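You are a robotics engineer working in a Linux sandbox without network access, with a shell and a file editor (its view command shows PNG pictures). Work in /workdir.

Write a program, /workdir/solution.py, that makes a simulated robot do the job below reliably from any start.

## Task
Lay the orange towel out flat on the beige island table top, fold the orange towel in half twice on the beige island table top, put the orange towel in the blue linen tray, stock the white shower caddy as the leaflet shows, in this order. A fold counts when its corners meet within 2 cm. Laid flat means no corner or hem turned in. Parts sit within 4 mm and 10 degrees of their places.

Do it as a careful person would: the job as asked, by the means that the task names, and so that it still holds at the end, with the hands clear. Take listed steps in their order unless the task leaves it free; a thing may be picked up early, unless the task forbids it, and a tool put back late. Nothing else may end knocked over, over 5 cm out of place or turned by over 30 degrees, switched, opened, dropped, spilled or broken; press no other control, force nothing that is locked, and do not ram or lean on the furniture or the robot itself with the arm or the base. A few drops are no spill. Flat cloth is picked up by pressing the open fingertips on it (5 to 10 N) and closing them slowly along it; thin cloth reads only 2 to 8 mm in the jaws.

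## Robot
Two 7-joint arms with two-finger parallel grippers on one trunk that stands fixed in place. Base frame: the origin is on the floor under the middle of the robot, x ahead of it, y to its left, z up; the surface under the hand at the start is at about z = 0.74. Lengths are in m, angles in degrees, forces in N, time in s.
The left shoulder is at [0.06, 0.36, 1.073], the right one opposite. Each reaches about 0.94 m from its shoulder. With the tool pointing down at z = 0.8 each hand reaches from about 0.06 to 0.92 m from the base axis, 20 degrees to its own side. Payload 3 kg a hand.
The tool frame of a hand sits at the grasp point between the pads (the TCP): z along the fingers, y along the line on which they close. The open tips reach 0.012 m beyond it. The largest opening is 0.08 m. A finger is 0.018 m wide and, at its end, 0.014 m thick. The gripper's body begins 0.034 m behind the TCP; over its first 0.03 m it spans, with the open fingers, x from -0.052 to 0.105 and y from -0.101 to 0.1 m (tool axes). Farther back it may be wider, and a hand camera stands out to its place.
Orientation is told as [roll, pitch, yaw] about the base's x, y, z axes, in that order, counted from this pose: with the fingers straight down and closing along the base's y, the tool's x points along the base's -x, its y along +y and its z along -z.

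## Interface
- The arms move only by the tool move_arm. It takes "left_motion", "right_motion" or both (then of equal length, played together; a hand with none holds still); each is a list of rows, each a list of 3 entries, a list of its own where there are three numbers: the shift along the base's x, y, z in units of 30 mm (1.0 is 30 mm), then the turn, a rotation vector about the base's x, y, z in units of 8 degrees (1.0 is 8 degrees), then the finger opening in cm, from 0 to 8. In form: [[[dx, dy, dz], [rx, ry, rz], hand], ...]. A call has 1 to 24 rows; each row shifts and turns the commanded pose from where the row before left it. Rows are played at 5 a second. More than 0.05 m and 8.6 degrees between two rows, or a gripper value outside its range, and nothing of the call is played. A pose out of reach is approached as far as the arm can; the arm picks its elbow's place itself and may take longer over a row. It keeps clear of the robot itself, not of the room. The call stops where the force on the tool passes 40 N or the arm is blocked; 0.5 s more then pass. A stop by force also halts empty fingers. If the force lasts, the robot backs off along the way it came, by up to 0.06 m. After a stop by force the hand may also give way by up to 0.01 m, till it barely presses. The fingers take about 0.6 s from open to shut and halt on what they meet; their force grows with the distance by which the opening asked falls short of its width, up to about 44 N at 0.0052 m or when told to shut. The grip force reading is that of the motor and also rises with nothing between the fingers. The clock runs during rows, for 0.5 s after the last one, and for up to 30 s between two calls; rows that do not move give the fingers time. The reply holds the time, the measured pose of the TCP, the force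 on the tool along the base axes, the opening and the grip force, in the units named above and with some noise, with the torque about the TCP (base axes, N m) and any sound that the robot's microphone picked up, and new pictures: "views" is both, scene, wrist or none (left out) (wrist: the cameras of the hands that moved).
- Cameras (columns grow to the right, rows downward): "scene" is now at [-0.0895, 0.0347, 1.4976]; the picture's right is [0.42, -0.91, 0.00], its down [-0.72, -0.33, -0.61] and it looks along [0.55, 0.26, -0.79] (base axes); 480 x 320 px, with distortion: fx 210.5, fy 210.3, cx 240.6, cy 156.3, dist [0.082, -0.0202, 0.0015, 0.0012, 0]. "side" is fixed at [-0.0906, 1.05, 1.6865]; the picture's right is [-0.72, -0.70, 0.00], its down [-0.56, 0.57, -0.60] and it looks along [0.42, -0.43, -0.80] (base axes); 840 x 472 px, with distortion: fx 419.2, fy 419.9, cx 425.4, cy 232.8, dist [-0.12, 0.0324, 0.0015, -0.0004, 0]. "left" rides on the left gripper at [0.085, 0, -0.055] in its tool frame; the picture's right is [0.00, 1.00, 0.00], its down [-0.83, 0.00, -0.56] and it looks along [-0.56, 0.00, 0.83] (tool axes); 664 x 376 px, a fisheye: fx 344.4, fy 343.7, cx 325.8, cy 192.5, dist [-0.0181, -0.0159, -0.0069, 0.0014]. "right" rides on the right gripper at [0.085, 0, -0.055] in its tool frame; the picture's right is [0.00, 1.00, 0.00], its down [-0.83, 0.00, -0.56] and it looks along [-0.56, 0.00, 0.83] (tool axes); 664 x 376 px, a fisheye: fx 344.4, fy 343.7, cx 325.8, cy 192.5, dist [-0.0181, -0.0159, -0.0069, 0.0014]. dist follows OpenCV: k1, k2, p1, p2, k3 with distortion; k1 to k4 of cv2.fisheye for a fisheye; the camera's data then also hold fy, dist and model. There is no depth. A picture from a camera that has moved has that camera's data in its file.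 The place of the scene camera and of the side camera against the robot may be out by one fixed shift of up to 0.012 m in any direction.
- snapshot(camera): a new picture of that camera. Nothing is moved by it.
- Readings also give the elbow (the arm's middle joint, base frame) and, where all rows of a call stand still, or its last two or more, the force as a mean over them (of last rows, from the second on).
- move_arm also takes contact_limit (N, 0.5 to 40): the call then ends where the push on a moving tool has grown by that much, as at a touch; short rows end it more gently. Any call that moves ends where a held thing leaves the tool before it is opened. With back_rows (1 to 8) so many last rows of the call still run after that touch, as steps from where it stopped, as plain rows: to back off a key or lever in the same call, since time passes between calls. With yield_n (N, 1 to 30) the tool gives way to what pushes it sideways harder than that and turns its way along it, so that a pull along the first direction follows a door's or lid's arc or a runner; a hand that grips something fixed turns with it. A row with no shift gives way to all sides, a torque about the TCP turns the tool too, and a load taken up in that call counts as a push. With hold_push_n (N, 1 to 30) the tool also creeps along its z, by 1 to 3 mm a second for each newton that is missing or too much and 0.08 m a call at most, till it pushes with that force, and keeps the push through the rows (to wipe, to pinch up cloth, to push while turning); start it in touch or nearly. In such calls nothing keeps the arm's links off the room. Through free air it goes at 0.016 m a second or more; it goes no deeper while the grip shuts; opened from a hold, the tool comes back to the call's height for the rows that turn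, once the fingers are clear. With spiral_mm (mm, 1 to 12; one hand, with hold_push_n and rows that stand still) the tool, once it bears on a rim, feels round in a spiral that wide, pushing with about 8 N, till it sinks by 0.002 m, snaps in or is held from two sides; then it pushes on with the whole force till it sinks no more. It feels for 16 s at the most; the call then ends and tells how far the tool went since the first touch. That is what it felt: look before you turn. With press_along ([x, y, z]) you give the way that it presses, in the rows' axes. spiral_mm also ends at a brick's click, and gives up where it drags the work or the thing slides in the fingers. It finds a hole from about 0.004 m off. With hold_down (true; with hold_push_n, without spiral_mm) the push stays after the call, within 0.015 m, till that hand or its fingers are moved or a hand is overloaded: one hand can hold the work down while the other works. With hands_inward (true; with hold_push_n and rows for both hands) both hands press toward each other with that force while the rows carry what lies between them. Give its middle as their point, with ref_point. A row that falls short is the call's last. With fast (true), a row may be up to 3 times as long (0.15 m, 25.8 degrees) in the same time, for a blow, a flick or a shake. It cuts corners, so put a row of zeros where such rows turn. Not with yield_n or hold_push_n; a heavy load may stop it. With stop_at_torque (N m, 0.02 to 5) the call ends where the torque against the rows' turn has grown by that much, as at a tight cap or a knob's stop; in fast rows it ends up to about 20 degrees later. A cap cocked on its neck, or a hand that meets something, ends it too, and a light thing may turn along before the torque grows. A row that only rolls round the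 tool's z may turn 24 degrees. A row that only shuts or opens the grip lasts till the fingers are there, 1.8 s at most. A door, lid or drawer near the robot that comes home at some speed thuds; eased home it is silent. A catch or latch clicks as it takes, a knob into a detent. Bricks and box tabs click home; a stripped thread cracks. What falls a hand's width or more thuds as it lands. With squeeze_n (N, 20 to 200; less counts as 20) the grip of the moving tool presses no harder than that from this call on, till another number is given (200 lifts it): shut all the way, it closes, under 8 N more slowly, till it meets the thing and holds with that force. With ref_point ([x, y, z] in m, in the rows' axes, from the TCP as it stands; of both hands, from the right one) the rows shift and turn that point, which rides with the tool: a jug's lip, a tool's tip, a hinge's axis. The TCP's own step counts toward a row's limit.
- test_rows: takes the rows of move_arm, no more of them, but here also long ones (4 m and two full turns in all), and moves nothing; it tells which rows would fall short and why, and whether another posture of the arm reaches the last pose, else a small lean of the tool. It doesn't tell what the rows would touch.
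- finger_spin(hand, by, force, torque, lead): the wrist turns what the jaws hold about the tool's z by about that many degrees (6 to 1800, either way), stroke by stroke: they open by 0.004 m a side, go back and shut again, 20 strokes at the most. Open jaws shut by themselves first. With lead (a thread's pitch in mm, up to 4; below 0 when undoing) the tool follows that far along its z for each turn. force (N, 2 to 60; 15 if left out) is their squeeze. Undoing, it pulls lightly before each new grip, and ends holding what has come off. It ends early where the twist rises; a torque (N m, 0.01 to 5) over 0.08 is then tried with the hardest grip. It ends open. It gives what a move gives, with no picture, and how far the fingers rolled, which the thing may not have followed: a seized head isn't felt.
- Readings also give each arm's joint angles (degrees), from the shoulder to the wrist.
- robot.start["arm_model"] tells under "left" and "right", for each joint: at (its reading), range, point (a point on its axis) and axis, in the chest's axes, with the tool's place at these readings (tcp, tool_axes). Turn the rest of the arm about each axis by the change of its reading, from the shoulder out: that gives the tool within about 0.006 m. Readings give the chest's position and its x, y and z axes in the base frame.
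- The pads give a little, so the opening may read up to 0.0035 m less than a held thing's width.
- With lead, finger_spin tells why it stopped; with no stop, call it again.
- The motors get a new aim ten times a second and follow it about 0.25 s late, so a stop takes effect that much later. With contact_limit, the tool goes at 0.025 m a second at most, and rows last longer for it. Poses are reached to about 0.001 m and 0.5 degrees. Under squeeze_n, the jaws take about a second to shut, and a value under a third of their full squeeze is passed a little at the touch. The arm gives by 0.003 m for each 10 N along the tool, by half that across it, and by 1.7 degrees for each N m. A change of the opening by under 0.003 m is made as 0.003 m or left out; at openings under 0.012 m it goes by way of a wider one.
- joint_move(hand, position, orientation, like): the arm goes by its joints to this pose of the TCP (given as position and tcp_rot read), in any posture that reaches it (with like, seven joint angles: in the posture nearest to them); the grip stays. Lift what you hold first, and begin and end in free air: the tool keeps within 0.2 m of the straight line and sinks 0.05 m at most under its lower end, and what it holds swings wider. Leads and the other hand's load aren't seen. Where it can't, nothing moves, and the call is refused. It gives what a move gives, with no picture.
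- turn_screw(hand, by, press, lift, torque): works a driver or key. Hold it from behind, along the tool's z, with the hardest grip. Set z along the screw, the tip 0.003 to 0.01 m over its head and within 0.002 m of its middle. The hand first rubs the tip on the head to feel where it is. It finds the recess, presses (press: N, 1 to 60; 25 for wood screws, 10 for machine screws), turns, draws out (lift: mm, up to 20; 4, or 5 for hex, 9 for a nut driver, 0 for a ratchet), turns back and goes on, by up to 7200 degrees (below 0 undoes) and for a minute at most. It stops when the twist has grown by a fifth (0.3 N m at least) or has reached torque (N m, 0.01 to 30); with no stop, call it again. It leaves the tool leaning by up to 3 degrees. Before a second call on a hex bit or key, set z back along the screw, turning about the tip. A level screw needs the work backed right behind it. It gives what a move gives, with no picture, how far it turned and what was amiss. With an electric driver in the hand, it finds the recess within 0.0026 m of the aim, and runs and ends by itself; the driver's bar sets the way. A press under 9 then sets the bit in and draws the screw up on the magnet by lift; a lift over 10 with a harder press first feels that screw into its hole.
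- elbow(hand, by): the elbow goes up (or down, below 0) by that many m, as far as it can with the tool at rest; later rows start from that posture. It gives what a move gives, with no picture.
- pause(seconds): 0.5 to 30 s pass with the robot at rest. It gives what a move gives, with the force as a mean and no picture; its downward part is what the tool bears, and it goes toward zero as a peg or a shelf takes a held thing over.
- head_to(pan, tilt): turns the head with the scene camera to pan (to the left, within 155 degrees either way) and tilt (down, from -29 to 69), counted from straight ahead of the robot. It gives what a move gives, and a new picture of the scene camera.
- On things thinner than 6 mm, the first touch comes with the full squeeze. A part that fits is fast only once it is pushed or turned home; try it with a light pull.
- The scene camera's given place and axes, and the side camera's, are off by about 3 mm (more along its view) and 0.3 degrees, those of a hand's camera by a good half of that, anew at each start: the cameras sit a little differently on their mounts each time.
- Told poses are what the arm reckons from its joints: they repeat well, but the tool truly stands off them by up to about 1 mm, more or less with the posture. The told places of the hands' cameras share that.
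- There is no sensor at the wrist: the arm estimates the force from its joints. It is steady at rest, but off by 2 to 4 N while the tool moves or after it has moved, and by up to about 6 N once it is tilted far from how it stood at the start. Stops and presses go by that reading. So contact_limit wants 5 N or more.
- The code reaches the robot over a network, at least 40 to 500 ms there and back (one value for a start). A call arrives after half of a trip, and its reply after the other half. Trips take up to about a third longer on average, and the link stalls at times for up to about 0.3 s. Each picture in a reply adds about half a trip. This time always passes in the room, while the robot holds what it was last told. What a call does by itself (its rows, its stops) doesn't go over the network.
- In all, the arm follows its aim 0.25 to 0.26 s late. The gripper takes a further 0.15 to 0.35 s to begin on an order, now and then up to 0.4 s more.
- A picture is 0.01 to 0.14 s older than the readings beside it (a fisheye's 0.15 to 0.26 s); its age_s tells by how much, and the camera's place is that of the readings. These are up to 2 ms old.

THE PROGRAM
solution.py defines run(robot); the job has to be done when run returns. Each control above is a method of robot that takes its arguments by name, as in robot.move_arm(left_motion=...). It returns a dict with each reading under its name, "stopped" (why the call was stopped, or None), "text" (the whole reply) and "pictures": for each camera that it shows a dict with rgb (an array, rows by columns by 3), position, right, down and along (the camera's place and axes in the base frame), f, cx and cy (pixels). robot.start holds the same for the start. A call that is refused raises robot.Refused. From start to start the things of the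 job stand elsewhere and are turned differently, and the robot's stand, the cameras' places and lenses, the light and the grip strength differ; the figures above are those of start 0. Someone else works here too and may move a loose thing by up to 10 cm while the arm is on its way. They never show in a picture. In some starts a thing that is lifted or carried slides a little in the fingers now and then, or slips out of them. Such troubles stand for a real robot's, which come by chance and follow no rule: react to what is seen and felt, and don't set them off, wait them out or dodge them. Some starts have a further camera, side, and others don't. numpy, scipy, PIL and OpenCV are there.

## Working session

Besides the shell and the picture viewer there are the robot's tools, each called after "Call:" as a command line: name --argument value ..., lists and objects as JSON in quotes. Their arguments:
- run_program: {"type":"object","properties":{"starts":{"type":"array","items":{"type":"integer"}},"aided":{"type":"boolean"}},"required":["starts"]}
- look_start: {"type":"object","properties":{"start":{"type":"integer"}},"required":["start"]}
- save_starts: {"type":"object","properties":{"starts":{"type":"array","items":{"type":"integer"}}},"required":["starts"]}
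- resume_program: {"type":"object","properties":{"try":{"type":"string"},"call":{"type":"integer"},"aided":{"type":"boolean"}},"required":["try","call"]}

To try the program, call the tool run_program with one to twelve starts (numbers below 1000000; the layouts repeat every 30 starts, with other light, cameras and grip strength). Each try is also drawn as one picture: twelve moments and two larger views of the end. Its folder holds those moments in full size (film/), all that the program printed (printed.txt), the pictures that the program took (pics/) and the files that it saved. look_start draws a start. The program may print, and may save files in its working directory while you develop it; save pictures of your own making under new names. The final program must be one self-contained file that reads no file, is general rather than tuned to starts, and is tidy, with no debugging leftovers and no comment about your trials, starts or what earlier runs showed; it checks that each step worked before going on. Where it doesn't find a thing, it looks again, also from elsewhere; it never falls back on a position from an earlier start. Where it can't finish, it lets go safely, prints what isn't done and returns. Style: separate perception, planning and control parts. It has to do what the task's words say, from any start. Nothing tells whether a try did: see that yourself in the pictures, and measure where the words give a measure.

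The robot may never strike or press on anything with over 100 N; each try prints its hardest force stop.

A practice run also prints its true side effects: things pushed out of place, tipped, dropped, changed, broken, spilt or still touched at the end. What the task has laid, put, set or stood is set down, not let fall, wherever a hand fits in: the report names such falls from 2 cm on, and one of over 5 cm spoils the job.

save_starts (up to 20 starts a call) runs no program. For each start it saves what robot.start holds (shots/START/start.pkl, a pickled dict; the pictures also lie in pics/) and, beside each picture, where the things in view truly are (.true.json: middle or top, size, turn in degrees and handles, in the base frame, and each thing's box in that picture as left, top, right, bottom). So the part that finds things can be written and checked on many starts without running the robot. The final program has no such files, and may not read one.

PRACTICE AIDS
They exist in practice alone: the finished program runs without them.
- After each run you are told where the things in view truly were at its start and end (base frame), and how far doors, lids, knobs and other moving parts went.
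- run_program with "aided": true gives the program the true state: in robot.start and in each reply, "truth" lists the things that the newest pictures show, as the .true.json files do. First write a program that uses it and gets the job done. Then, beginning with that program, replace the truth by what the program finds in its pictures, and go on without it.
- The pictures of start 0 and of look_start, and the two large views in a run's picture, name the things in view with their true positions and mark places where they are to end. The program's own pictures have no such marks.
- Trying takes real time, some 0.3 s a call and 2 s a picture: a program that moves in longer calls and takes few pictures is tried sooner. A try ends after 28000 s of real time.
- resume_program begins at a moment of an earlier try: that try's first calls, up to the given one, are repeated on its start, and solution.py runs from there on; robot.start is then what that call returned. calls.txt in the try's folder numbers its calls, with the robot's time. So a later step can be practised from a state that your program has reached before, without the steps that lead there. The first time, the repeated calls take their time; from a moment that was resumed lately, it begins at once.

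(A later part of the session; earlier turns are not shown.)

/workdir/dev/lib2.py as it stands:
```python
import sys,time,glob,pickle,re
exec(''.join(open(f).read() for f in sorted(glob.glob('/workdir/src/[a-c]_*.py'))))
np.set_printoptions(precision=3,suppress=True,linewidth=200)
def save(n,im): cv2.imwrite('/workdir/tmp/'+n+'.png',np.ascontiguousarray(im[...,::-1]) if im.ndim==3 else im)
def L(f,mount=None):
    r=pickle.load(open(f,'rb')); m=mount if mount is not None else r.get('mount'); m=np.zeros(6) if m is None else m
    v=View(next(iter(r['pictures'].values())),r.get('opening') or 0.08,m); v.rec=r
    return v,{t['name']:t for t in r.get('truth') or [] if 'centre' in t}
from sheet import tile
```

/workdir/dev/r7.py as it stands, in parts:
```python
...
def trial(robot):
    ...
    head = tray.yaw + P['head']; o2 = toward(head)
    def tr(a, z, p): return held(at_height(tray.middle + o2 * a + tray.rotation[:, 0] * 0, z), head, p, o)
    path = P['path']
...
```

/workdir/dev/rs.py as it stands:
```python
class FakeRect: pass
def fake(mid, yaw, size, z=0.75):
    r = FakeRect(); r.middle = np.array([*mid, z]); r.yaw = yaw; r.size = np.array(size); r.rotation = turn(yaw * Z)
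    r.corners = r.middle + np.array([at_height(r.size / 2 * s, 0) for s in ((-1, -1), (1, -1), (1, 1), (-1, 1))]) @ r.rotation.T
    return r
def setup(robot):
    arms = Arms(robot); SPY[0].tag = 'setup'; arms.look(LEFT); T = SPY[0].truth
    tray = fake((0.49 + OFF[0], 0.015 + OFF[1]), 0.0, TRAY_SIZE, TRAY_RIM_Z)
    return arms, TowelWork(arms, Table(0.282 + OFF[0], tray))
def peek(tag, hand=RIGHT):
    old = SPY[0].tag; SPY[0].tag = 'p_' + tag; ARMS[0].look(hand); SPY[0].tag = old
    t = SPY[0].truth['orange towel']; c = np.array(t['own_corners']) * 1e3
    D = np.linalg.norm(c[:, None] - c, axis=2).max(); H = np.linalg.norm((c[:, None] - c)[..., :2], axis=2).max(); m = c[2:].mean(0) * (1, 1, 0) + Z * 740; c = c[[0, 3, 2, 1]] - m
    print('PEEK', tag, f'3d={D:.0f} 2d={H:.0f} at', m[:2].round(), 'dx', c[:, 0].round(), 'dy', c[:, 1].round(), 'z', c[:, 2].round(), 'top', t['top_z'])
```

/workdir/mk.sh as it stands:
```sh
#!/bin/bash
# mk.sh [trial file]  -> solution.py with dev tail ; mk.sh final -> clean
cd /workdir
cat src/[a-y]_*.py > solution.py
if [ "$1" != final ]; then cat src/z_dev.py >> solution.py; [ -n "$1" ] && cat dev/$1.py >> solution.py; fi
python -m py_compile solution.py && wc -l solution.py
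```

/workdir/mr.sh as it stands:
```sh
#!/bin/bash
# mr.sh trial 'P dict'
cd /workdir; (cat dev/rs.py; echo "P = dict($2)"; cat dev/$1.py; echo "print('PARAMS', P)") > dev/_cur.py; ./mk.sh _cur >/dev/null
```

```bash
cd /workdir; cat src/c_plan.py; cat src/g_run.py; cat src/z_dev.py; cat dev/x5.py; cat dev/full.py; ls runs 2>/dev/null | tail -5; ls | head -50
```

```text
# ======================================================================================================
# Planning
# ======================================================================================================

SHOULDERS = {LEFT: np.array([0.06, 0.36, 1.073]), RIGHT: np.array([0.06, -0.36, 1.073])}
INWARD = {LEFT: -1, RIGHT: 1}
OTHER = {LEFT: RIGHT, RIGHT: LEFT}
SHORTEST_SPAN, LONGEST_SPAN = 0.245, 0.70
MOST_TWIST = 152.0
SIGHT_ANGLE = 23.0


# ---- What the arms can reach -------------------------------------------------------------------------

def span(hand, pose):
    """The distance from the shoulder to the wrist that a pose asks for."""
    along = pose[1][:, 2]
    back = SHOULDERS[hand] - (pose[0] - 0.207 * along)
    return np.hypot(back @ along, norm(np.cross(back, along)) - 0.088)


def wrist_bend(hand, pose):
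    """The angle of the sixth joint that a pose asks for while the elbow stands upright."""
    along = pose[1][:, 2]
    back = pose[0] - 0.207 * along - SHOULDERS[hand]
    outward = unit(back * (1, 1, 0))
    slope = np.arctan2(along[2], along @ outward)
    ahead, up = back @ outward + 0.088 * np.sin(slope), back[2] - 0.088 * np.cos(slope)
    length = np.hypot(ahead, up)
    forearm = np.arctan2(up, ahead) - np.arccos(np.clip((0.393 ** 2 - 0.327 ** 2 + length ** 2) / (0.786 * length), -1, 1))
    return np.degrees(forearm - slope) - 12


def middle_yaw(hand, place):
    """The yaw at which the last joint stands in the middle of its range."""
    return heading(place - SHOULDERS[hand]) + 45 * INWARD[hand]


def lean_and_yaw(hand, pose):
    """A pose's rotation as a lean (a rotation vector) after a yaw that the wrist reaches without a full turn."""
    along = pose[1][:, 2]
    lean = unit(np.cross(-Z, along)) * np.degrees(np.arccos(np.clip(-along[2], -1, 1)))
    middle = middle_yaw(hand, pose[0])
    return lean, middle + wrap(heading(-(turn(-lean) @ pose[1])[:, 0]) - middle)


def strain(hand, pose):
    """By how many m the pose stretches or cramps the arm too much; 0 if it is in easy reach."""
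    length = span(hand, pose)
    return max(0.0, length - LONGEST_SPAN, SHORTEST_SPAN - length)


def twist(hand, pose):
    return abs(lean_and_yaw(hand, pose)[1] - middle_yaw(hand, pose[0]))


def eased(hand, place, yaw):
    """The pose at a place that leans least, away from the shoulder or toward it, and is in easy reach."""
    middle = middle_yaw(hand, place)
    upright = tool(middle + np.clip(wrap(yaw - middle), -MOST_TWIST, MOST_TWIST))
    axis = unit(np.cross(-Z, place - SHOULDERS[hand]))
    poses = ((place, turn(axis * lean) @ upright) for lean in sorted(range(-50, 61, 2), key=abs))
    return min(poses, key=lambda pose: strain(hand, pose))


def pressing(hand, place, yaw, freedom=45):
    """A pose in reach with both fingertips level, as near as can be to upright at that yaw."""
    def cost(option):
        pose = place, tool(yaw + option[0], option[1])
        return abs(option[0]) / 30 + abs(option[1]) / 15 + 300 * strain(hand, pose) + max(0, twist(hand, pose) - MOST_TWIST)

    change, pitch = min(itertools.product(range(-freedom, freedom + 1, 15), range(-25, 41, 5)), key=cost)
    return place, tool(yaw + change, pitch)


def apart(middle, gap, splay=0.0):
    """Poses of both hands at the ends of a line along y, facing each other and turned by splay to the robot."""
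    return {hand: eased(hand, middle - Y * side * gap / 2, side * (90 + angle))
            for (hand, side), angle in zip(INWARD.items(), np.broadcast_to(splay, 2))}


def along_crease(middle, gap, pitch=0.0, yaw=0.0):
    """Poses of both hands on a crease, their fingers pitched toward the robot as far as both arms allow."""
    line = toward(yaw + 90)

    def poses(option):
        return {hand: (middle - line * side * gap / 2, turn(line * option[0]) @ tool(yaw + 90 * side, -lean))
                for (hand, side), lean in zip(INWARD.items(), option[1:])}

    def cost(option):
        return abs(option[0] - pitch) + 0.7 * sum(option[1:]) + 3000 * sum(strain(*each) for each in poses(option).items())

    return poses(min(itertools.product(np.arange(-20, 56, 5), (3, 9, 15), (3, 9, 15)), key=cost))


def viewpoint(hand, target, yaw, distance, slant=0.0):
    """A pose whose camera has the target in the clear part of its picture, seen as steeply as reach allows."""
    def pose(angle):
        rotation = tool(yaw, SIGHT_ANGLE - angle)
        return target - rotation @ (turn(-SIGHT_ANGLE * Y) @ Z * distance + CAMERA_PLACE), rotation

    return min(map(pose, np.arange(slant, slant + 45, 3)), key=lambda either: strain(hand, either))


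def rows_between(hand, start, end, count):
    """So many poses from after start up to end; the wrist goes the way round that it can."""
    (lean0, yaw0), (lean1, yaw1) = lean_and_yaw(hand, start), lean_and_yaw(hand, end)
    return [(start[0] + (end[0] - start[0]) * share, turn(lean0 + (lean1 - lean0) * share) @ tool(yaw0 + (yaw1 - yaw0) * share))
            for share in np.arange(1, count + 1) / count]


def rows_needed(hand, start, end, step, angle_step):
    """How many rows it takes to keep each within the step and the angle step."""
    poses = [start, *rows_between(hand, start, end, 6)]
    angle = 6 * max(norm(turn_between(a[1], b[1])) for a, b in zip(poses, poses[1:]))
    return max(1, int(np.ceil(max(norm(end[0] - start[0]) / step, angle / angle_step))))


class Table:
    """Where the work goes on: the front edge, the tray, and the free lane for the towel to the tray's left."""

    def __init__(self, edge, tray):
        self.edge, self.tray = edge, tray
        self.lane = tray.corners[:, 1].max() + TOWEL_WIDTH / 2 + 0.028

    def spot(self, ahead, aside, z):
        """The point so far beyond the front edge and to the left of the lane's middle."""
        return np.array([self.edge + ahead, self.lane + aside, z])

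    def is_free(self, place):
        """Whether the fingers can press down there: on the table beside the tray, or well inside the tray."""
        in_tray = Solid(self.tray.middle, (*TRAY_SIZE / 2, 1), self.tray.rotation).distance(place) < -0.06
        return in_tray or place[0] > self.edge - 0.008 and place[1] > self.lane - 0.165

    def rest(self, hand):
        """A pose that keeps the hand out of the lane and out of the other camera's way."""
        return eased(hand, self.spot(0.14, -0.33 * INWARD[hand], 1.02), 45 * INWARD[hand])


# ---- The towel ---------------------------------------------------------------------------------------

def corner_grasp(hand, corner, change=0.0):
    """The pose that pinches up a ridge along a corner's bisector, or turned from it by so much."""
    place = at_height(corner.tip + toward(corner.inward) * 0.034, TABLE_Z + 0.015)
    return pressing(hand, place, corner.inward + change, 0 if change else 45)


def first_hold(outline, table):
    """The hand and the place by which to pick the towel up: the cleanest corner in reach, or else its middle."""
    for corner in (*outline.corners(), Corner(outline.points[::50].mean(0), 0.0, np.inf)):
        for hand in sorted(INWARD, key=lambda either: INWARD[either] * (corner.tip[1] - table.lane + 0.08)):
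            if table.is_free(corner.tip) and not strain(hand, corner_grasp(hand, corner)):
                return hand, corner
    raise Trouble("no part of the towel is in reach")


def flat_sheet(outline):
    """The outline's rectangle if it has the towel's full size, with straight sides and no corner turned in."""
    try:
        sheet = Rectangle(outline)
    except Trouble:
        return None
    full = np.abs(sheet.size - (TOWEL_LENGTH, TOWEL_WIDTH - 0.005)).max() < 0.012
    tips = [corner.tip for corner in outline.corners() if corner.flaw < 33]
    pointed = all(any(norm(tip - place) < 0.016 for tip in tips) for place in sheet.corners)
    return sheet if full and pointed and sheet.bulge < 0.017 else None


def folded_sheet(outline, size, slack):
    """The outline's rectangle; it has the given size only if the layers lie true on each other."""
    sheet = Rectangle(outline)
    if (sheet.size - size).max() > slack or (size - sheet.size).max() > 0.025 or sheet.bulge > 0.012 + slack:
        raise Trouble(f"the layers do not meet: the towel measures {np.round(sheet.extent, 3)} m")
    return sheet


def short_hem(outline, inward, table):
    """Two clean corners, by hand, that end a short hem from which the cloth lies toward that heading."""
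    corners = [corner for corner in outline.corners() if corner.flaw < 35 and table.is_free(corner.tip)]
    for left, right in itertools.permutations(corners, 2):
        hem = {LEFT: left, RIGHT: right}
        line = left.tip - right.tip
        if 0.23 < norm(line) < 0.315 and abs(heading(line) - 90) < 30 and all(
                abs(wrap(corner.inward - heading(toward(inward) + Y * INWARD[hand]))) < 35
                and not strain(hand, corner_grasp(hand, corner))
                for hand, corner in hem.items()):
            return hem
    return None


# ======================================================================================================
# The job
# ======================================================================================================

def run(robot):
    """Do the job; print whatever part of it is left undone."""
    arms = Arms(robot)
    try:
        table = survey_table(arms)
    except Trouble as trouble:
        print(f"Nothing is done: {trouble}")
        return
    towel, caddy = TowelWork(arms, table), CaddyWork(arms, table)
    for step in (caddy.clear_lane, towel.do, caddy.do):
        try:
            step()
        except Trouble as trouble:
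            print(f"Not done: {trouble}")
    arms.withdraw({hand: table.rest(hand) for hand in INWARD})

# ---------------- dev ----------------
import os, pickle, time, traceback, functools
np.set_printoptions(precision=3, suppress=True, linewidth=200)
_log = open('log.txt', 'w'); _T0 = time.time()
START = int(os.getcwd().split('start')[-1]) if 'start' in os.getcwd() else 0
def print(*a): _log.write(' '.join(str(x) for x in a) + '\n'); _log.flush()
class Spy:
    def __init__(s, r): s.r = r; s.start = r.start; s.Refused = r.Refused; s.n = 0; s.truth = {}; s.last = r.start; s.tag = ''
    def __getattr__(s, name):
        def call(**kw):
            out = getattr(s.r, name)(**kw); s.n += 1
            if 'time' in out and 'left_position' in out: s.last = out
            if name in ('move_arm', 'joint_move'):
                hs = [h for h in ('left', 'right') if h + '_motion' in kw or kw.get('hand') == h]
                print(f'  {s.n} t={out["time"]:.0f}', name[0], {k: v for k, v in kw.items() if 'motion' not in k and name == 'move_arm'} or '',
                      *[f'{h[0]}: {out[h+"_position"]} {out[h+"_tcp_rot"]} F{out[h+"_ft_force"]} o={out[h+"_opening"]} j={[round(j) for j in out[h+"_joint angles"]]}' for h in hs], (out['stopped'] or '')[:90])
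                extra = [l for l in out['text'].split('\n') if not l.startswith(('time', 'left_', 'right_', 'chest', 'head', 'stopped', 'truth', 'stops so')) and l.strip() and 'joints allow' not in l]
                if extra and not out['stopped']: print('    TEXT', ' | '.join(extra)[:300])
            if name == 'test_rows': print(f'  {s.n} test', out['text'][:200])
            if out.get('pictures'):
                cam = next(iter(out['pictures'])); tr = {t['name']: t for t in out.get('truth') or [] if 'centre' in t}; s.truth.update(tr)
                pickle.dump(dict(pictures=dict(out['pictures']), truth=out.get('truth'), opening=s.last.get(cam + '_opening'), reading={k: v for k, v in s.last.items() if k.startswith(('left', 'right'))}, mount=np.array(ARMS[0].mounts[cam]) if ARMS and cam in ('left', 'right') else None), open(f'snap_{s.n:03d}_{cam}_{s.tag}.pkl', 'wb'))
                t = tr.get('orange towel')
                print(f'  {s.n} snap {cam} {s.tag}', *( [t['own_corners'], t['lies_open'], t['top_z']] if t and s.tag[:2] != 'c_' else []))
            return out
        return call
ARMS = []; SPY = []
def brief(v):
    if isinstance(v, Corner): return f"C({v.tip[:2]} {v.inward:.0f} {v.flaw:.0f})"
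    if isinstance(v, Rectangle): return f'Rect(mid={v.middle[:2]} yaw={v.yaw:.1f} size={v.size*1000} ext={v.extent*1000} gaps={v.corner_gaps*1000} bulge={v.bulge*1000:.1f} whole={v.whole})'
    if isinstance(v, Outline): return f'Outline(mid={v.middle[:2]} area={v.area/0.141:.3f} hidden={v.hidden.sum()})'
    if isinstance(v, Item): return v.colour
    if isinstance(v, Table): return f'Table(edge={v.edge:.4f} lane={v.lane:.4f} {brief(v.tray)})'
    if isinstance(v, tuple) and len(v) == 2 and getattr(v[1], 'shape', 0) == (3, 3):
        return f'P({np.round(v[0],4).tolist()} z={np.round(v[1][:,2],2).tolist()} x={heading(v[1][:,0]):.1f})'
    if isinstance(v, dict): return '{' + ', '.join(f'{brief(k)}: {brief(x)}' for k, x in v.items()) + '}'
    if isinstance(v, (list, tuple)): return '[' + ', '.join(brief(x) for x in v[:8]) + ']'
    if isinstance(v, float): return f'{v:.4f}'
    return str(v) if isinstance(v, (np.ndarray, str, int, type(None))) else type(v).__name__
def trace(cls, prefix=''):
    for name, f in list(vars(cls).items()):
        if callable(f) and not name.startswith('_') and not isinstance(f, staticmethod):
            def w(self, *a, _f=f, _n=name, **k):
                old = SPY[0].tag; SPY[0].tag = prefix + _n
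                print(f'> {_n}', *map(brief, a), *[f'{x}={brief(y)}' for x, y in k.items()], f'real={time.time()-_T0:.0f}')
                try: r = _f(self, *a, **k)
                except Trouble as e: print(f'! {_n}: {e}'); raise
                finally: SPY[0].tag = old
                if r is not None: print(f'< {_n}', brief(r))
                return r
            setattr(cls, name, w)
_init = Arms.__init__
def _i(self, robot): _init(self, robot); ARMS.append(self)
Arms.__init__ = _i
trace(TowelWork)
if 'CaddyWork' in globals(): trace(CaddyWork, 'c_')
def rect(o):
    try: r = Rectangle(o); print('RECT', brief(r)); return r
    except Trouble as e: print('RECT none')
_real_run = globals().get('run')
def run(robot):
    spy = Spy(robot); SPY.append(spy)
    try: (globals().get('trial') or _real_run)(spy)
    except Exception: print(traceback.format_exc())
    print('END', spy.last['time'], f'real={time.time()-_T0:.0f}')
def tru(item, pose):
    t = SPY[0].truth.get(item.name)
    return f' vs true {((pose[0]-t["centre"])*1e3).round(1)} t{t["tilt"]} y{t["yaw"]}' if t and pose is not None else ''
def spyfn(name, say):
    f = globals()[name]
    def w(*a, **k):
        t0 = time.process_time(); r = f(*a, **k); print(f'= {name}', say(r, *a, **k), f'cpu={time.process_time()-t0:.1f}'); return r
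    globals()[name] = w
spyfn('refine_item', lambda r, it, *a: f'{it.colour} {brief(r)}{tru(it, r)}')
spyfn('held_pose', lambda r, it, p, g, *a: f'{it.colour} {"SAME" if r is p else "SLIP"} {brief(r)}{tru(it, r)}' + (f' shift {(g[1].T@(r[0]-p[0])*1e3).round(1)} turn {(g[1].T@turn_between(p[1], r[1])).round(1)}' if r else ''))
spyfn('pose_in_pocket', lambda r, it, c, *a: f'{it.colour} ' + (f'h={(r[0]-seat(it, c)[0])[2]*1e3:.1f} z={r[1][:,2].round(2)}' if r else 'None') + tru(it, seat(it, c)))
spyfn('fit_caddy', lambda r, c, *a, **k: (f'{brief(r[0])} moved {((r[0][0]-c[0])*1e3).round(1)} true {SPY[0].truth.get("white shower caddy", {}).get("centre")}' if r else 'None'))
spyfn('find_items', lambda r, *a: ''.join(f'\n=    {i.colour} {brief(p)}{tru(i, p)}' for i, p in r.items()))
_brief = brief
def brief(v):
    if isinstance(v, Transfer): return f'T({v.item.colour} c={v.cost:.1f} {brief(v.grasp)} pick={ang(v.pick)} drop={ang(v.drop)})'
    if isinstance(v, Grasp): return f'G({(v.pose[0]*1e3).round(1)} w={v.width*1e3:.0f})'
    if isinstance(v, list) and v and isinstance(v[0], (Transfer, Grasp, Solid, View)): return f'[{len(v)}]'
    if isinstance(v, np.ndarray) and v.size > 9: return 'pts'
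    return _brief(v)
def ang(p): return f'{p[0].round(4).tolist()}{np.round(Rotation.from_matrix(p[1]@tool()).as_euler("xyz", degrees=True)).astype(int).tolist()}'
_look = TowelWork.look
def look(self, *a, **k):
    o = _look(self, *a, **k); rect(o); print('CORNERS', [(c.tip[:2].round(3).tolist(), round(c.inward), round(c.flaw)) for c in o.corners()]); return o
TowelWork.look = look
_td = TowelWork.take_diagonal
def td(self, *a, **k):
    if SPY[0].last['time'] > 260: raise RuntimeError('enough')
    return _td(self, *a, **k)
TowelWork.take_diagonal = td
def trial(robot):
    if START in (214, 219, 222, 226, 231, 239): TowelWork.RIDGE, TowelWork.SMOOTH = 0.066, 14
    arms = Arms(robot); table = survey_table(arms); print(brief(table))
    TowelWork(arms, table).do()
_look = TowelWork.look
def look(self, *a, **k):
    o = _look(self, *a, **k); rect(o); print('CORNERS', [(c.tip[:2].round(3).tolist(), round(c.inward), round(c.flaw)) for c in o.corners()]); return o
TowelWork.look = look

LIMIT=[1e9]
_mv = Arms.move
def mv(self, *a, **k):
    if SPY[0].last['time'] > LIMIT[0]: raise RuntimeError('enough')
    return _mv(self, *a, **k)
Arms.move = mv
def guard(cls, name, secs):
    f = getattr(cls, name)
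    def w(self): LIMIT[0] = SPY[0].last['time'] + secs; return f(self)
    setattr(cls, name, w)
guard(CaddyWork, 'clear_lane', 220); guard(TowelWork, 'do', 470); guard(CaddyWork, 'do', 430)
063_start180
064_start180
065_start180
066_start180
067_start180
__pycache__
dev
mk.sh
mr.sh
pics
runs
shots
solution.py
src
start0
tmp
```

```bash
cd /workdir; ls runs | tail -3; grep -hE 'PEEK|PARAMS|shift' runs/067*/log.txt 067_start180/log.txt 2>/dev/null; cat dev/pk.sh; cat dev/pv.py; ls 067_start180 | head -30
```

```text
065_start180
066_start180
067_start180
PARAMS {'end': 'hem', 'd': 0.068, 'pitch': (10, 18), 'push': 10, 'flip': 90, 'head': 0, 'path': [(-0.11, 0.97, 0), (-0.09, 0.935, 0), (-0.03, 0.89, 0), (0.03, 0.83, 0), (0.05, 0.79, 0), (0.05, 0.767, 0)], 'rel': 0, 'wide': 0.05}
PEEK start 3d=18 2d=15 at [386. 169.] dx [12.  2. -2.  8.] dy [ 0. -2.  2. -4.] z [ 3.  8. 11. 20.] top 0.767
PEEK slid 3d=19 2d=15 at [388. 228.] dx [12.  2. -2.  8.] dy [ 0. -2.  2. -4.] z [ 3.  8. 11. 21.] top 0.767
PEEK down 3d=19 2d=15 at [388. 228.] dx [12.  2. -2. 10.] dy [ 0. -2.  2. -4.] z [ 3.  8. 11. 21.] top 0.768
shift [ 0.359  0.152 -0.572]
PEEK pinch 3d=28 2d=19 at [403. 250.] dx [14.  5. -5.  4.] dy [ 2. -2.  2. -0.] z [15. 31. 36. 40.] top 0.788
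PEEK hang 3d=27 2d=14 at [398. 260.] dx [ 9.  4. -4.  5.] dy [-2. -2.  2. -0.] z [259. 280. 282. 285.] top 1.032
PEEK over 3d=41 2d=21 at [408. -53.] dx [ 6.  4. -4.  1.] dy [13.  3. -3. 17.] z [260. 278. 279. 301.] top 1.043
PEEK drawn 3d=47 2d=17 at [572. -50.] dx [ 6.  2. -2. -4.] dy [11.  3. -3. 12.] z [26. 55. 57. 72.] top 0.812
PEEK open 3d=43 2d=17 at [598. -45.] dx [-10.   0.   0.   1.] dy [-4.  1. -1.  9.] z [ 7. 21. 32. 47.] top 0.802
PEEK end 3d=26 2d=20 at [601. -60.] dx [-12.  -1.   1.   8.] dy [10.  0. -0. 10.] z [ 7. 10. 15. 24.] top 0.776
#!/bin/bash
cd /workdir; for d in $(ls -d runs/* | tail -${1:-1}); do echo "== $d"; grep -hE "PARAMS|PEEK|^!|Error|TEXT|END" $d/log.txt | grep -E "PARAMS|^!|Error|TEXT|${2:-.}" | cut -c1-220; done
import sys; sys.path.insert(0,'/workdir/dev')
from lib2 import *
# pv.py nlast 'tags' ncols W [crop]
ims=[]
for d in sorted(glob.glob('/workdir/runs/*'))[-int(sys.argv[1]):]:
    for f in sorted(glob.glob(d+'/snap*_p_*.pkl')):
        if 'right_p_scene' in f or 'left_p_scene' in f: continue
        tag=f.split('_p_')[1][:-4]
        if sys.argv[2]!='all' and tag not in sys.argv[2].split(','): continue
        W=int(sys.argv[4])
        if tag.startswith('end'):
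            from zm import topview
            im=np.ascontiguousarray(np.rot90(topview(f,0.17,W),len(sys.argv)>5)[int(W*0.125):int(W*0.125)+W*3//4])
        elif tag in('scene','side'):
            im=np.asarray(next(iter(pickle.load(open(f,'rb'))['pictures'].values()))['rgb'])[90:240,150:350]; im=cv2.resize(im,(W,W*3//4),interpolation=cv2.INTER_CUBIC)
        else:
            im=L(f)[0].rgb[:,81:582]; im=cv2.resize(im,(W,W*3//4),interpolation=cv2.INTER_AREA)
        im=np.ascontiguousarray(im); cv2.putText(im,d.split('/')[-1][:3]+' '+tag,(4,16),0,0.5,(0,0,255),2); ims.append(im)
save('a',tile(ims,int(sys.argv[3])))ls: cannot access '067_start180': No such file or directory
```

```bash
cd /workdir; python dev/pv.py 1 all 4 400
```

```text
(no output)
```

View /workdir/tmp/a.png

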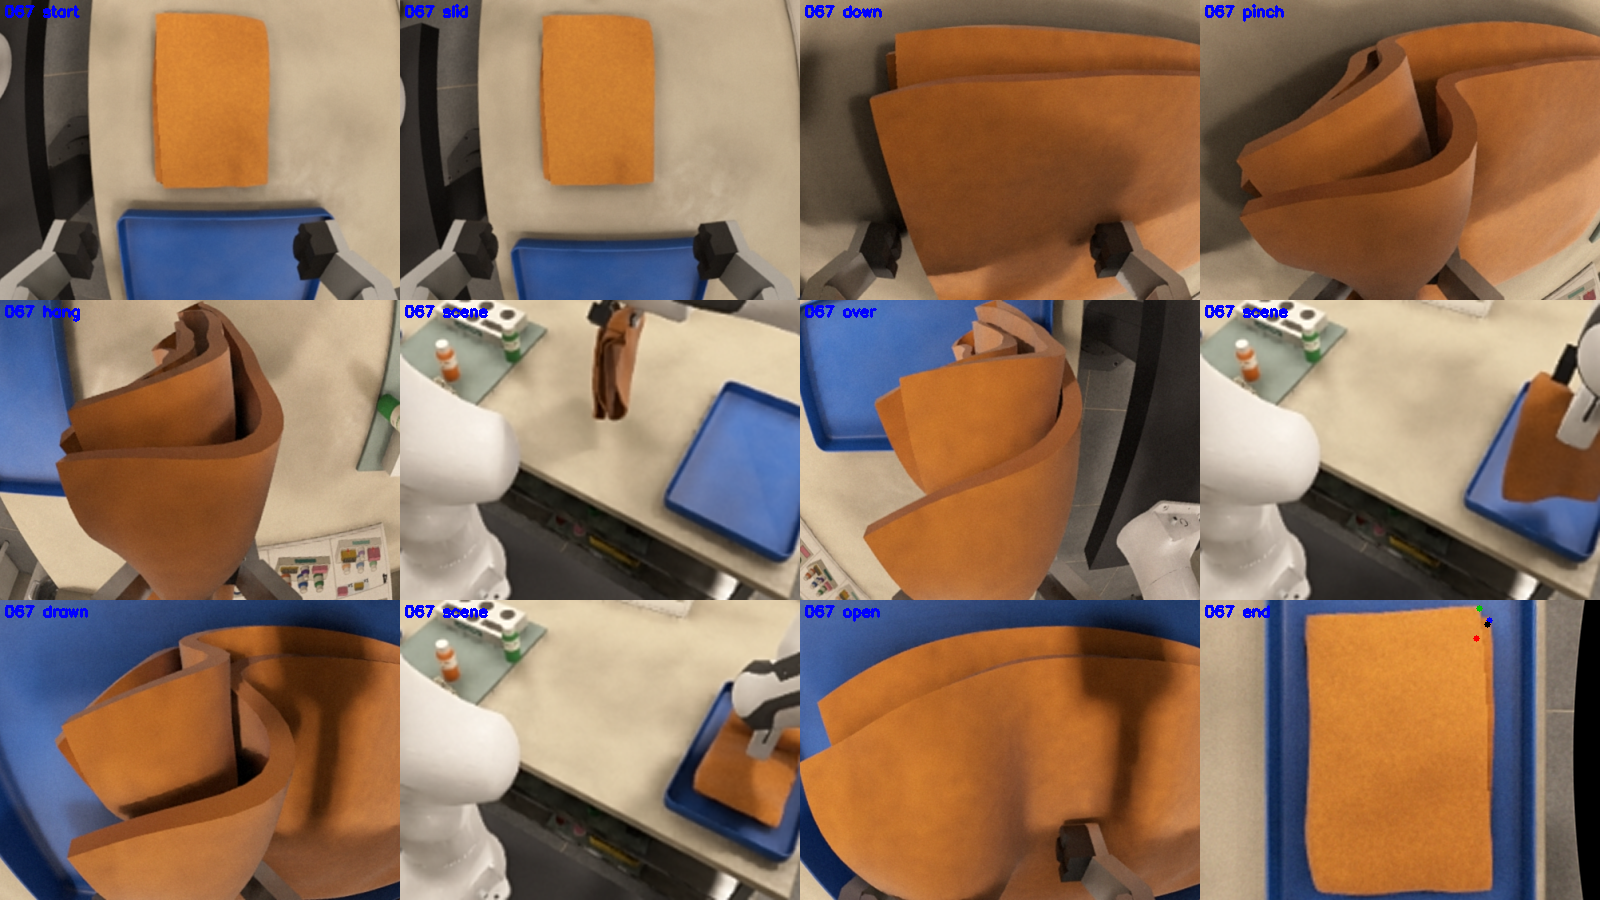

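```bash
cd /workdir; sed -i 's/o2 \* a + tray.rotation\[:, 0\] \* 0, z)/o2 * a + np.cross(Z, o2) * P.get("side", 0), z)/' dev/r7.py; ./mr.sh r7 "end='hem', d=0.068, pitch=(10,18), push=10, flip=90, head=0, path=[(-0.11,0.97,-30),(-0.09,0.935,-30),(-0.03,0.89,-30),(0.03,0.83,-28),(0.05,0.79,-18),(0.05,0.767,-12)], rel=0, wide=0.05"
```

```text
(no output)
```

Call:
resume_program --try "050_start180" --call 135 --aided true

```text
start 180: the program ran to its end; ended at 285 s after 38 calls; force stops 0; side effects: sc towel is still touched; picture: runs/068_start180/film.png
truly, at the start (base frame, m): orange towel middle [0.525, 0.354, 0.763], its own corners [[0.516, 0.32, 0.742], [0.643, 0.255, 0.752], [0.636, 0.3, 0.773], [0.398, 0.368, 0.743]], 24% lying open; beige island table top top [0.674, 0.485, 0.74], turned -90.0 degrees; blue linen tray top [0.49, 0.015, 0.744], turned -90.0 degrees; green shampoo bottle middle [0.498, 0.566, 0.797], turned -45.0 degrees; blue shower gel bottle middle [0.416, 0.884, 0.757], turned -179.0 degrees; orange lotion bottle middle [0.384, 0.648, 0.797], turned -7.0 degrees; purple deodorant bottle middle [0.331, 0.735, 0.787], turned 111.0 degrees; pink soap bar middle [0.354, 0.837, 0.769], turned -70.0 degrees; yellow nail brush middle [0.326, 0.61, 0.773], turned -104.0 degrees; blue linen tray middle [0.49, 0.015, 0.757], turned -90.0 degrees
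truly, at the end (base frame, m): orange towel middle [0.539, 0.041, 0.836], its own corners [[0.578, 0.156, 0.859], [0.549, 0.023, 1.062], [0.612, -0.089, 0.764], [0.624, -0.088, 0.75]], 18% lying open; beige island table top top [0.674, 0.485, 0.74], turned -90.0 degrees; blue linen tray top [0.49, 0.015, 0.744], turned -90.0 degrees; green shampoo bottle middle [0.498, 0.566, 0.797], turned -45.0 degrees; blue shower gel bottle middle [0.416, 0.884, 0.757], turned -179.0 degrees; orange lotion bottle middle [0.384, 0.648, 0.797], turned -7.0 degrees; purple deodorant bottle middle [0.331, 0.735, 0.787], turned 111.0 degrees; pink soap bar middle [0.354, 0.837, 0.769], turned -70.0 degrees; yellow nail brush middle [0.326, 0.61, 0.773], turned -104.0 degrees; shower stock board middle [0.475, 0.685, 0.745], turned -90.0 degrees; white shower caddy middle [0.561, 0.7, 0.767], turned -90.0 degrees; blue linen tray middle [0.49, 0.015, 0.757], turned -90.0 degrees
```

```bash
cd /workdir; ./mr.sh r7 "end='hem', side=-0.03, d=0.068, pitch=(10,18), push=10, flip=90, head=0, path=[(-0.11,0.97,0),(-0.09,0.935,0),(-0.03,0.89,0),(0.03,0.83,0),(0.05,0.79,0),(0.05,0.767,0)], rel=0, wide=0.05"
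```

```text
(no output)
```

Call:
resume_program --try "050_start180" --call 135 --aided true

```text
start 180: the program ran to its end; ended at 284 s after 38 calls; force stops 0; side effects: none; picture: runs/069_start180/film.png
truly, at the start (base frame, m): orange towel middle [0.525, 0.354, 0.763], its own corners [[0.516, 0.32, 0.742], [0.643, 0.255, 0.752], [0.636, 0.3, 0.773], [0.398, 0.368, 0.743]], 24% lying open; beige island table top top [0.674, 0.485, 0.74], turned -90.0 degrees; blue linen tray top [0.49, 0.015, 0.744], turned -90.0 degrees; green shampoo bottle middle [0.498, 0.566, 0.797], turned -45.0 degrees; blue shower gel bottle middle [0.416, 0.884, 0.757], turned -179.0 degrees; orange lotion bottle middle [0.384, 0.648, 0.797], turned -7.0 degrees; purple deodorant bottle middle [0.331, 0.735, 0.787], turned 111.0 degrees; pink soap bar middle [0.354, 0.837, 0.769], turned -70.0 degrees; yellow nail brush middle [0.326, 0.61, 0.773], turned -104.0 degrees; blue linen tray middle [0.49, 0.015, 0.757], turned -90.0 degrees
truly, at the end (base frame, m): orange towel middle [0.497, 0.002, 0.755], its own corners [[0.619, -0.037, 0.747], [0.621, -0.037, 0.763], [0.621, -0.051, 0.758], [0.623, -0.05, 0.752]], 27% lying open; beige island table top top [0.674, 0.485, 0.74], turned -90.0 degrees; blue linen tray top [0.49, 0.015, 0.744], turned -90.0 degrees; green shampoo bottle middle [0.498, 0.566, 0.797], turned -45.0 degrees; blue shower gel bottle middle [0.416, 0.884, 0.757], turned -179.0 degrees; orange lotion bottle middle [0.384, 0.648, 0.797], turned -7.0 degrees; purple deodorant bottle middle [0.331, 0.735, 0.787], turned 111.0 degrees; pink soap bar middle [0.354, 0.837, 0.769], turned -70.0 degrees; yellow nail brush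 middle [0.326, 0.61, 0.773], turned -104.0 degrees; shower stock board middle [0.475, 0.685, 0.745], turned -90.0 degrees; white shower caddy middle [0.561, 0.7, 0.767], turned -90.0 degrees; blue linen tray middle [0.49, 0.015, 0.757], turned -90.0 degrees
```

```bash
cd /workdir; dev/pk.sh 2; python dev/pv.py 2 pinch,scene,end 5 320
```

```text
== runs/068_start180
PARAMS {'end': 'hem', 'd': 0.068, 'pitch': (10, 18), 'push': 10, 'flip': 90, 'head': 0, 'path': [(-0.11, 0.97, -30), (-0.09, 0.935, -30), (-0.03, 0.89, -30), (0.03, 0.83, -28), (0.05, 0.79, -18), (0.05, 0.767, -12)], 're
PEEK start 3d=18 2d=15 at [386. 169.] dx [12.  2. -2.  8.] dy [ 0. -2.  2. -4.] z [ 3.  8. 11. 20.] top 0.767
PEEK slid 3d=19 2d=15 at [386. 228.] dx [12.  2. -2. 10.] dy [ 0. -2.  2. -4.] z [ 3.  8. 11. 21.] top 0.767
PEEK down 3d=19 2d=16 at [386. 228.] dx [14.  2. -2. 10.] dy [ 0. -2.  2. -4.] z [ 3.  8. 11. 21.] top 0.768
PEEK pinch 3d=29 2d=20 at [402. 251.] dx [14.  6. -6.  8.] dy [ 3. -2.  2. -2.] z [13. 29. 34. 38.] top 0.787
PEEK hang 3d=29 2d=17 at [396. 264.] dx [10.  4. -4.  8.] dy [-6. -4.  4. -2.] z [258. 279. 281. 285.] top 1.032
PEEK over 3d=42 2d=36 at [398. -53.] dx [ 16.   4.  -4. -20.] dy [15.  2. -2. 10.] z [277. 284. 284. 299.] top 1.043
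PEEK drawn 3d=25 2d=19 at [573. -48.] dx [ 6.  5. -5. -5.] dy [12.  4. -4.  6.] z [40. 53. 53. 61.] top 0.822
PEEK open 3d=47 2d=33 at [585. -46.] dx [30.  3. -3.  2.] dy [ 2.  2. -2.  8.] z [ 7. 24. 31. 44.] top 0.816
PEEK end 3d=339 2d=247 at [618. -88.] dx [-43.   6.  -6. -68.] dy [242.   0.  -0. 112.] z [118.  10.  24. 322.] top 1.065
END 284.7 real=174
== runs/069_start180
PARAMS {'end': 'hem', 'side': -0.03, 'd': 0.068, 'pitch': (10, 18), 'push': 10, 'flip': 90, 'head': 0, 'path': [(-0.11, 0.97, 0), (-0.09, 0.935, 0), (-0.03, 0.89, 0), (0.03, 0.83, 0), (0.05, 0.79, 0), (0.05, 0.767, 0)], 
PEEK start 3d=18 2d=15 at [386. 169.] dx [12.  2. -2.  8.] dy [ 0. -2.  2. -4.] z [ 3.  8. 11. 20.] top 0.767
PEEK slid 3d=19 2d=15 at [386. 228.] dx [12.  2. -2.  8.] dy [ 0. -2.  2. -4.] z [ 3.  8. 11. 21.] top 0.767
PEEK down 3d=19 2d=15 at [386. 229.] dx [12.  2. -2. 10.] dy [ 0. -2.  2. -4.] z [ 3.  8. 11. 21.] top 0.767
PEEK pinch 3d=37 2d=16 at [397. 264.] dx [ 9.  3. -3.  6.] dy [10.  0. -0. -2.] z [ 5. 24. 38. 37.] top 0.788
PEEK hang 3d=39 2d=11 at [397. 270.] dx [ 8.  3. -3.  6.] dy [ 0. -2.  2.  0.] z [253. 276. 290. 289.] top 1.036
PEEK over 3d=37 2d=17 at [404. -50.] dx [ 2.  2. -2. -0.] dy [12.  4. -4.  6.] z [255. 276. 288. 288.] top 1.04
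PEEK drawn 3d=37 2d=17 at [566. -50.] dx [ 2.  2. -2. -2.] dy [13.  4. -4.  5.] z [24. 45. 57. 57.] top 0.809
PEEK open 3d=40 2d=15 at [580. -50.] dx [ 4.  2. -2. -2.] dy [12.  2. -2.  2.] z [31. 49. 64. 70.] top 0.814
PEEK end 3d=18 2d=14 at [622. -50.] dx [-3.  1. -1. -1.] dy [14.  0. -0. 14.] z [ 7. 12. 18. 23.] top 0.769
END 283.5 real=168
```

View /workdir/tmp/a.png

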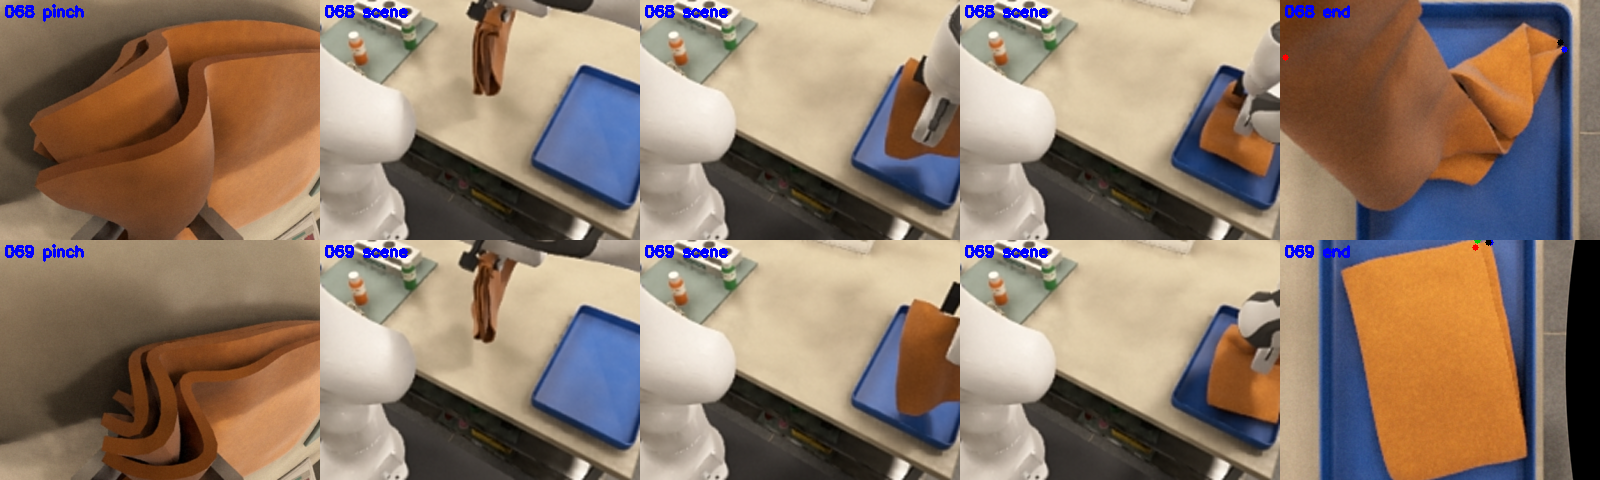

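```bash
cd /workdir; python dev/pv.py 2 hang,over,drawn,open 4 400; grep -A40 'PEEK drawn' runs/068*/log.txt | cut -c1-200; grep -B12 -A12 'PEEK drawn' runs/069*/log.txt | cut -c1-200
```

```text
PEEK drawn 3d=25 2d=19 at [573. -48.] dx [ 6.  5. -5. -5.] dy [12.  4. -4.  6.] z [40. 53. 53. 61.] top 0.822
  29 snap scene p_scene [[0.58, -0.036, 0.78], [0.569, -0.043, 0.802], [0.568, -0.052, 0.794], [0.578, -0.045, 0.793]] 0.2 0.822
  30 t=279 m  r: [0.5473, 0.0163, 0.7867] [-12.6, -0.1, 91.0] F[0.5, -1.8, 4.2] o=0.0501 j=[31, 36, 5, 117, -31, 20, -27] 
  31 snap right p_open [[0.615, -0.043, 0.747], [0.587, -0.038, 0.784], [0.582, -0.048, 0.771], [0.588, -0.043, 0.764]] 0.25 0.816
PEEK open 3d=47 2d=33 at [585. -46.] dx [30.  3. -3.  2.] dy [ 2.  2. -2.  8.] z [ 7. 24. 31. 44.] top 0.816
> release [right] [0.0500] real=147
  32 t=280 m  r: [0.5473, 0.0163, 0.7867] [-12.6, -0.1, 91.0] F[0.6, -1.9, 4.2] o=0.0501 j=[32, 36, 5, 117, -31, 20, -27] 
  33 t=280 m  r: [0.5447, 0.0143, 0.8594] [-12.1, 0.1, 90.5] F[1.7, 0.0, 0.9] o=0.0501 j=[28, 26, 10, 120, -26, 27, -32] 
  34 t=282 m  l: [0.4212, 0.6332, 1.02] [-0.3, 0.0, -44.9] F[0.1, 0.9, 0.8] o=0.0801 j=[-26, -13, -11, 140, -3, 52, -80] 
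  35 t=284 m  r: [0.4906, 0.0724, 1.0518] [0.0, 22.7, 89.9] F[0.6, 0.5, 0.1] o=0.0801 j=[36, 23, 17, 88, -20, 88, -33] 
  36 t=285 m  r: [0.4904, 0.0719, 1.0519] [0.0, 22.8, 89.9] F[0.5, -0.1, -0.5] o=0.0801 j=[36, 24, 17, 88, -20, 88, -33] 
  37 snap right setup [[0.585, 0.15, 0.858], [0.55, 0.023, 1.062], [0.612, -0.089, 0.764], [0.624, -0.088, 0.75]] 0.18 1.065
  38 snap right p_end [[0.575, 0.154, 0.858], [0.55, 0.023, 1.062], [0.612, -0.089, 0.764], [0.624, -0.088, 0.75]] 0.18 1.065
PEEK end 3d=339 2d=247 at [618. -88.] dx [-43.   6.  -6. -68.] dy [242.   0.  -0. 112.] z [118.  10.  24. 322.] top 1.065
END 284.7 real=174
PEEK pinch 3d=37 2d=16 at [397. 264.] dx [ 9.  3. -3.  6.] dy [10.  0. -0. -2.] z [ 5. 24. 38. 37.] top 0.788
  20 t=266 m  r: [0.4308, 0.2869, 1.0075] [-0.1, 0.3, 0.2] F[-1.1, -2.2, -0.9] o=0.0137 j=[66, 41, -9, 68, 7, 72, 57] 
  21 snap right p_hang [[0.405, 0.27, 0.993], [0.403, 0.27, 1.029], [0.394, 0.272, 1.03], [0.4, 0.268, 1.016]] 0.09 1.036
PEEK hang 3d=39 2d=11 at [397. 270.] dx [ 8.  3. -3.  6.] dy [ 0. -2.  2.  0.] z [253. 276. 290. 289.] top 1.036
  22 snap scene p_scene [[0.405, 0.27, 0.993], [0.402, 0.27, 1.028], [0.394, 0.272, 1.029], [0.4, 0.269, 1.015]] 0.09 1.035
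  23 t=269 m  r: [0.3873, -0.0139, 1.0123] [-0.3, 0.4, 89.9] F[-1.6, -0.4, 0.1] o=0.0126 j=[53, -8, -6, 137, -2, 51, -42] 
  24 t=270 m  r: [0.3874, -0.0143, 1.0121] [-0.1, -0.1, 90.0] F[-1.9, -0.5, -0.1] o=0.0126 j=[53, -8, -6, 137, -1, 51, -42] 
  25 snap right p_over [[0.406, -0.037, 0.995], [0.403, -0.044, 1.028], [0.402, -0.054, 1.028], [0.405, -0.045, 1.016]] 0.09 1.04
PEEK over 3d=37 2d=17 at [404. -50.] dx [ 2.  2. -2. -0.] dy [12.  4. -4.  6.] z [255. 276. 288. 288.] top 1.04
  26 snap scene p_scene [[0.406, -0.037, 0.995], [0.403, -0.044, 1.028], [0.402, -0.054, 1.028], [0.405, -0.045, 1.016]] 0.09 1.04
  27 t=275 m  r: [0.5486, -0.015, 0.7811] [-0.1, -0.2, 90.0] F[1.4, -0.5, 6.7] o=0.0126 j=[44, 36, -9, 115, 10, 30, -62] 
  28 snap right p_drawn [[0.568, -0.037, 0.764], [0.564, -0.045, 0.797], [0.564, -0.054, 0.797], [0.567, -0.046, 0.785]] 0.23 0.809
PEEK drawn 3d=37 2d=17 at [566. -50.] dx [ 2.  2. -2. -2.] dy [13.  4. -4.  5.] z [24. 45. 57. 57.] top 0.809
  29 snap scene p_scene [[0.568, -0.038, 0.764], [0.564, -0.045, 0.797], [0.564, -0.054, 0.797], [0.567, -0.046, 0.785]] 0.23 0.809
  30 t=277 m  r: [0.5472, -0.0154, 0.7791] [-0.1, -0.1, 90.0] F[0.6, -0.3, 2.7] o=0.0496 j=[44, 36, -9, 116, 11, 29, -62] 
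  31 snap right p_open [[0.583, -0.038, 0.771], [0.578, -0.047, 0.81], [0.578, -0.052, 0.804], [0.581, -0.047, 0.789]] 0.24 0.814
PEEK open 3d=40 2d=15 at [580. -50.] dx [ 4.  2. -2. -2.] dy [12.  2. -2.  2.] z [31. 49. 64. 70.] top 0.814
> release [right] [0.0500] real=155
  32 t=278 m  r: [0.5472, -0.0154, 0.7791] [-0.1, -0.2, 90.0] F[0.6, -0.3, 2.8] o=0.0496 j=[44, 36, -9, 116, 11, 29, -62] 
  33 t=279 m  r: [0.5478, -0.0151, 0.8596] [-0.2, -0.2, 90.0] F[1.3, 0.8, 1.2] o=0.0496 j=[47, 26, -12, 117, 9, 37, -61] 
  34 t=281 m  l: [0.4212, 0.6343, 1.0199] [-0.2, -0.2, -44.9] F[0.7, 1.0, 1.2] o=0.0801 j=[-25, -13, -12, 140, -3, 52, -80] 
  35 t=283 m  r: [0.4894, 0.072, 1.051] [0.0, 23.0, 90.0] F[1.0, -0.9, 3.1] o=0.0795 j=[60, 23, -12, 89, -10, 86, -40] 
  36 t=284 m  r: [0.4896, 0.072, 1.0509] [0.1, 23.0, 90.0] F[1.4, -1.1, 3.0] o=0.0795 j=[60, 23, -12, 89, -10, 86, -40] 
  37 snap right setup [[0.619, -0.037, 0.747], [0.621, -0.037, 0.763], [0.621, -0.051, 0.758], [0.623, -0.05, 0.752]] 0.27 0.769
  38 snap right p_end [[0.619, -0.037, 0.747], [0.621, -0.037, 0.763], [0.621, -0.051, 0.758], [0.623, -0.05, 0.752]] 0.27 0.769
```

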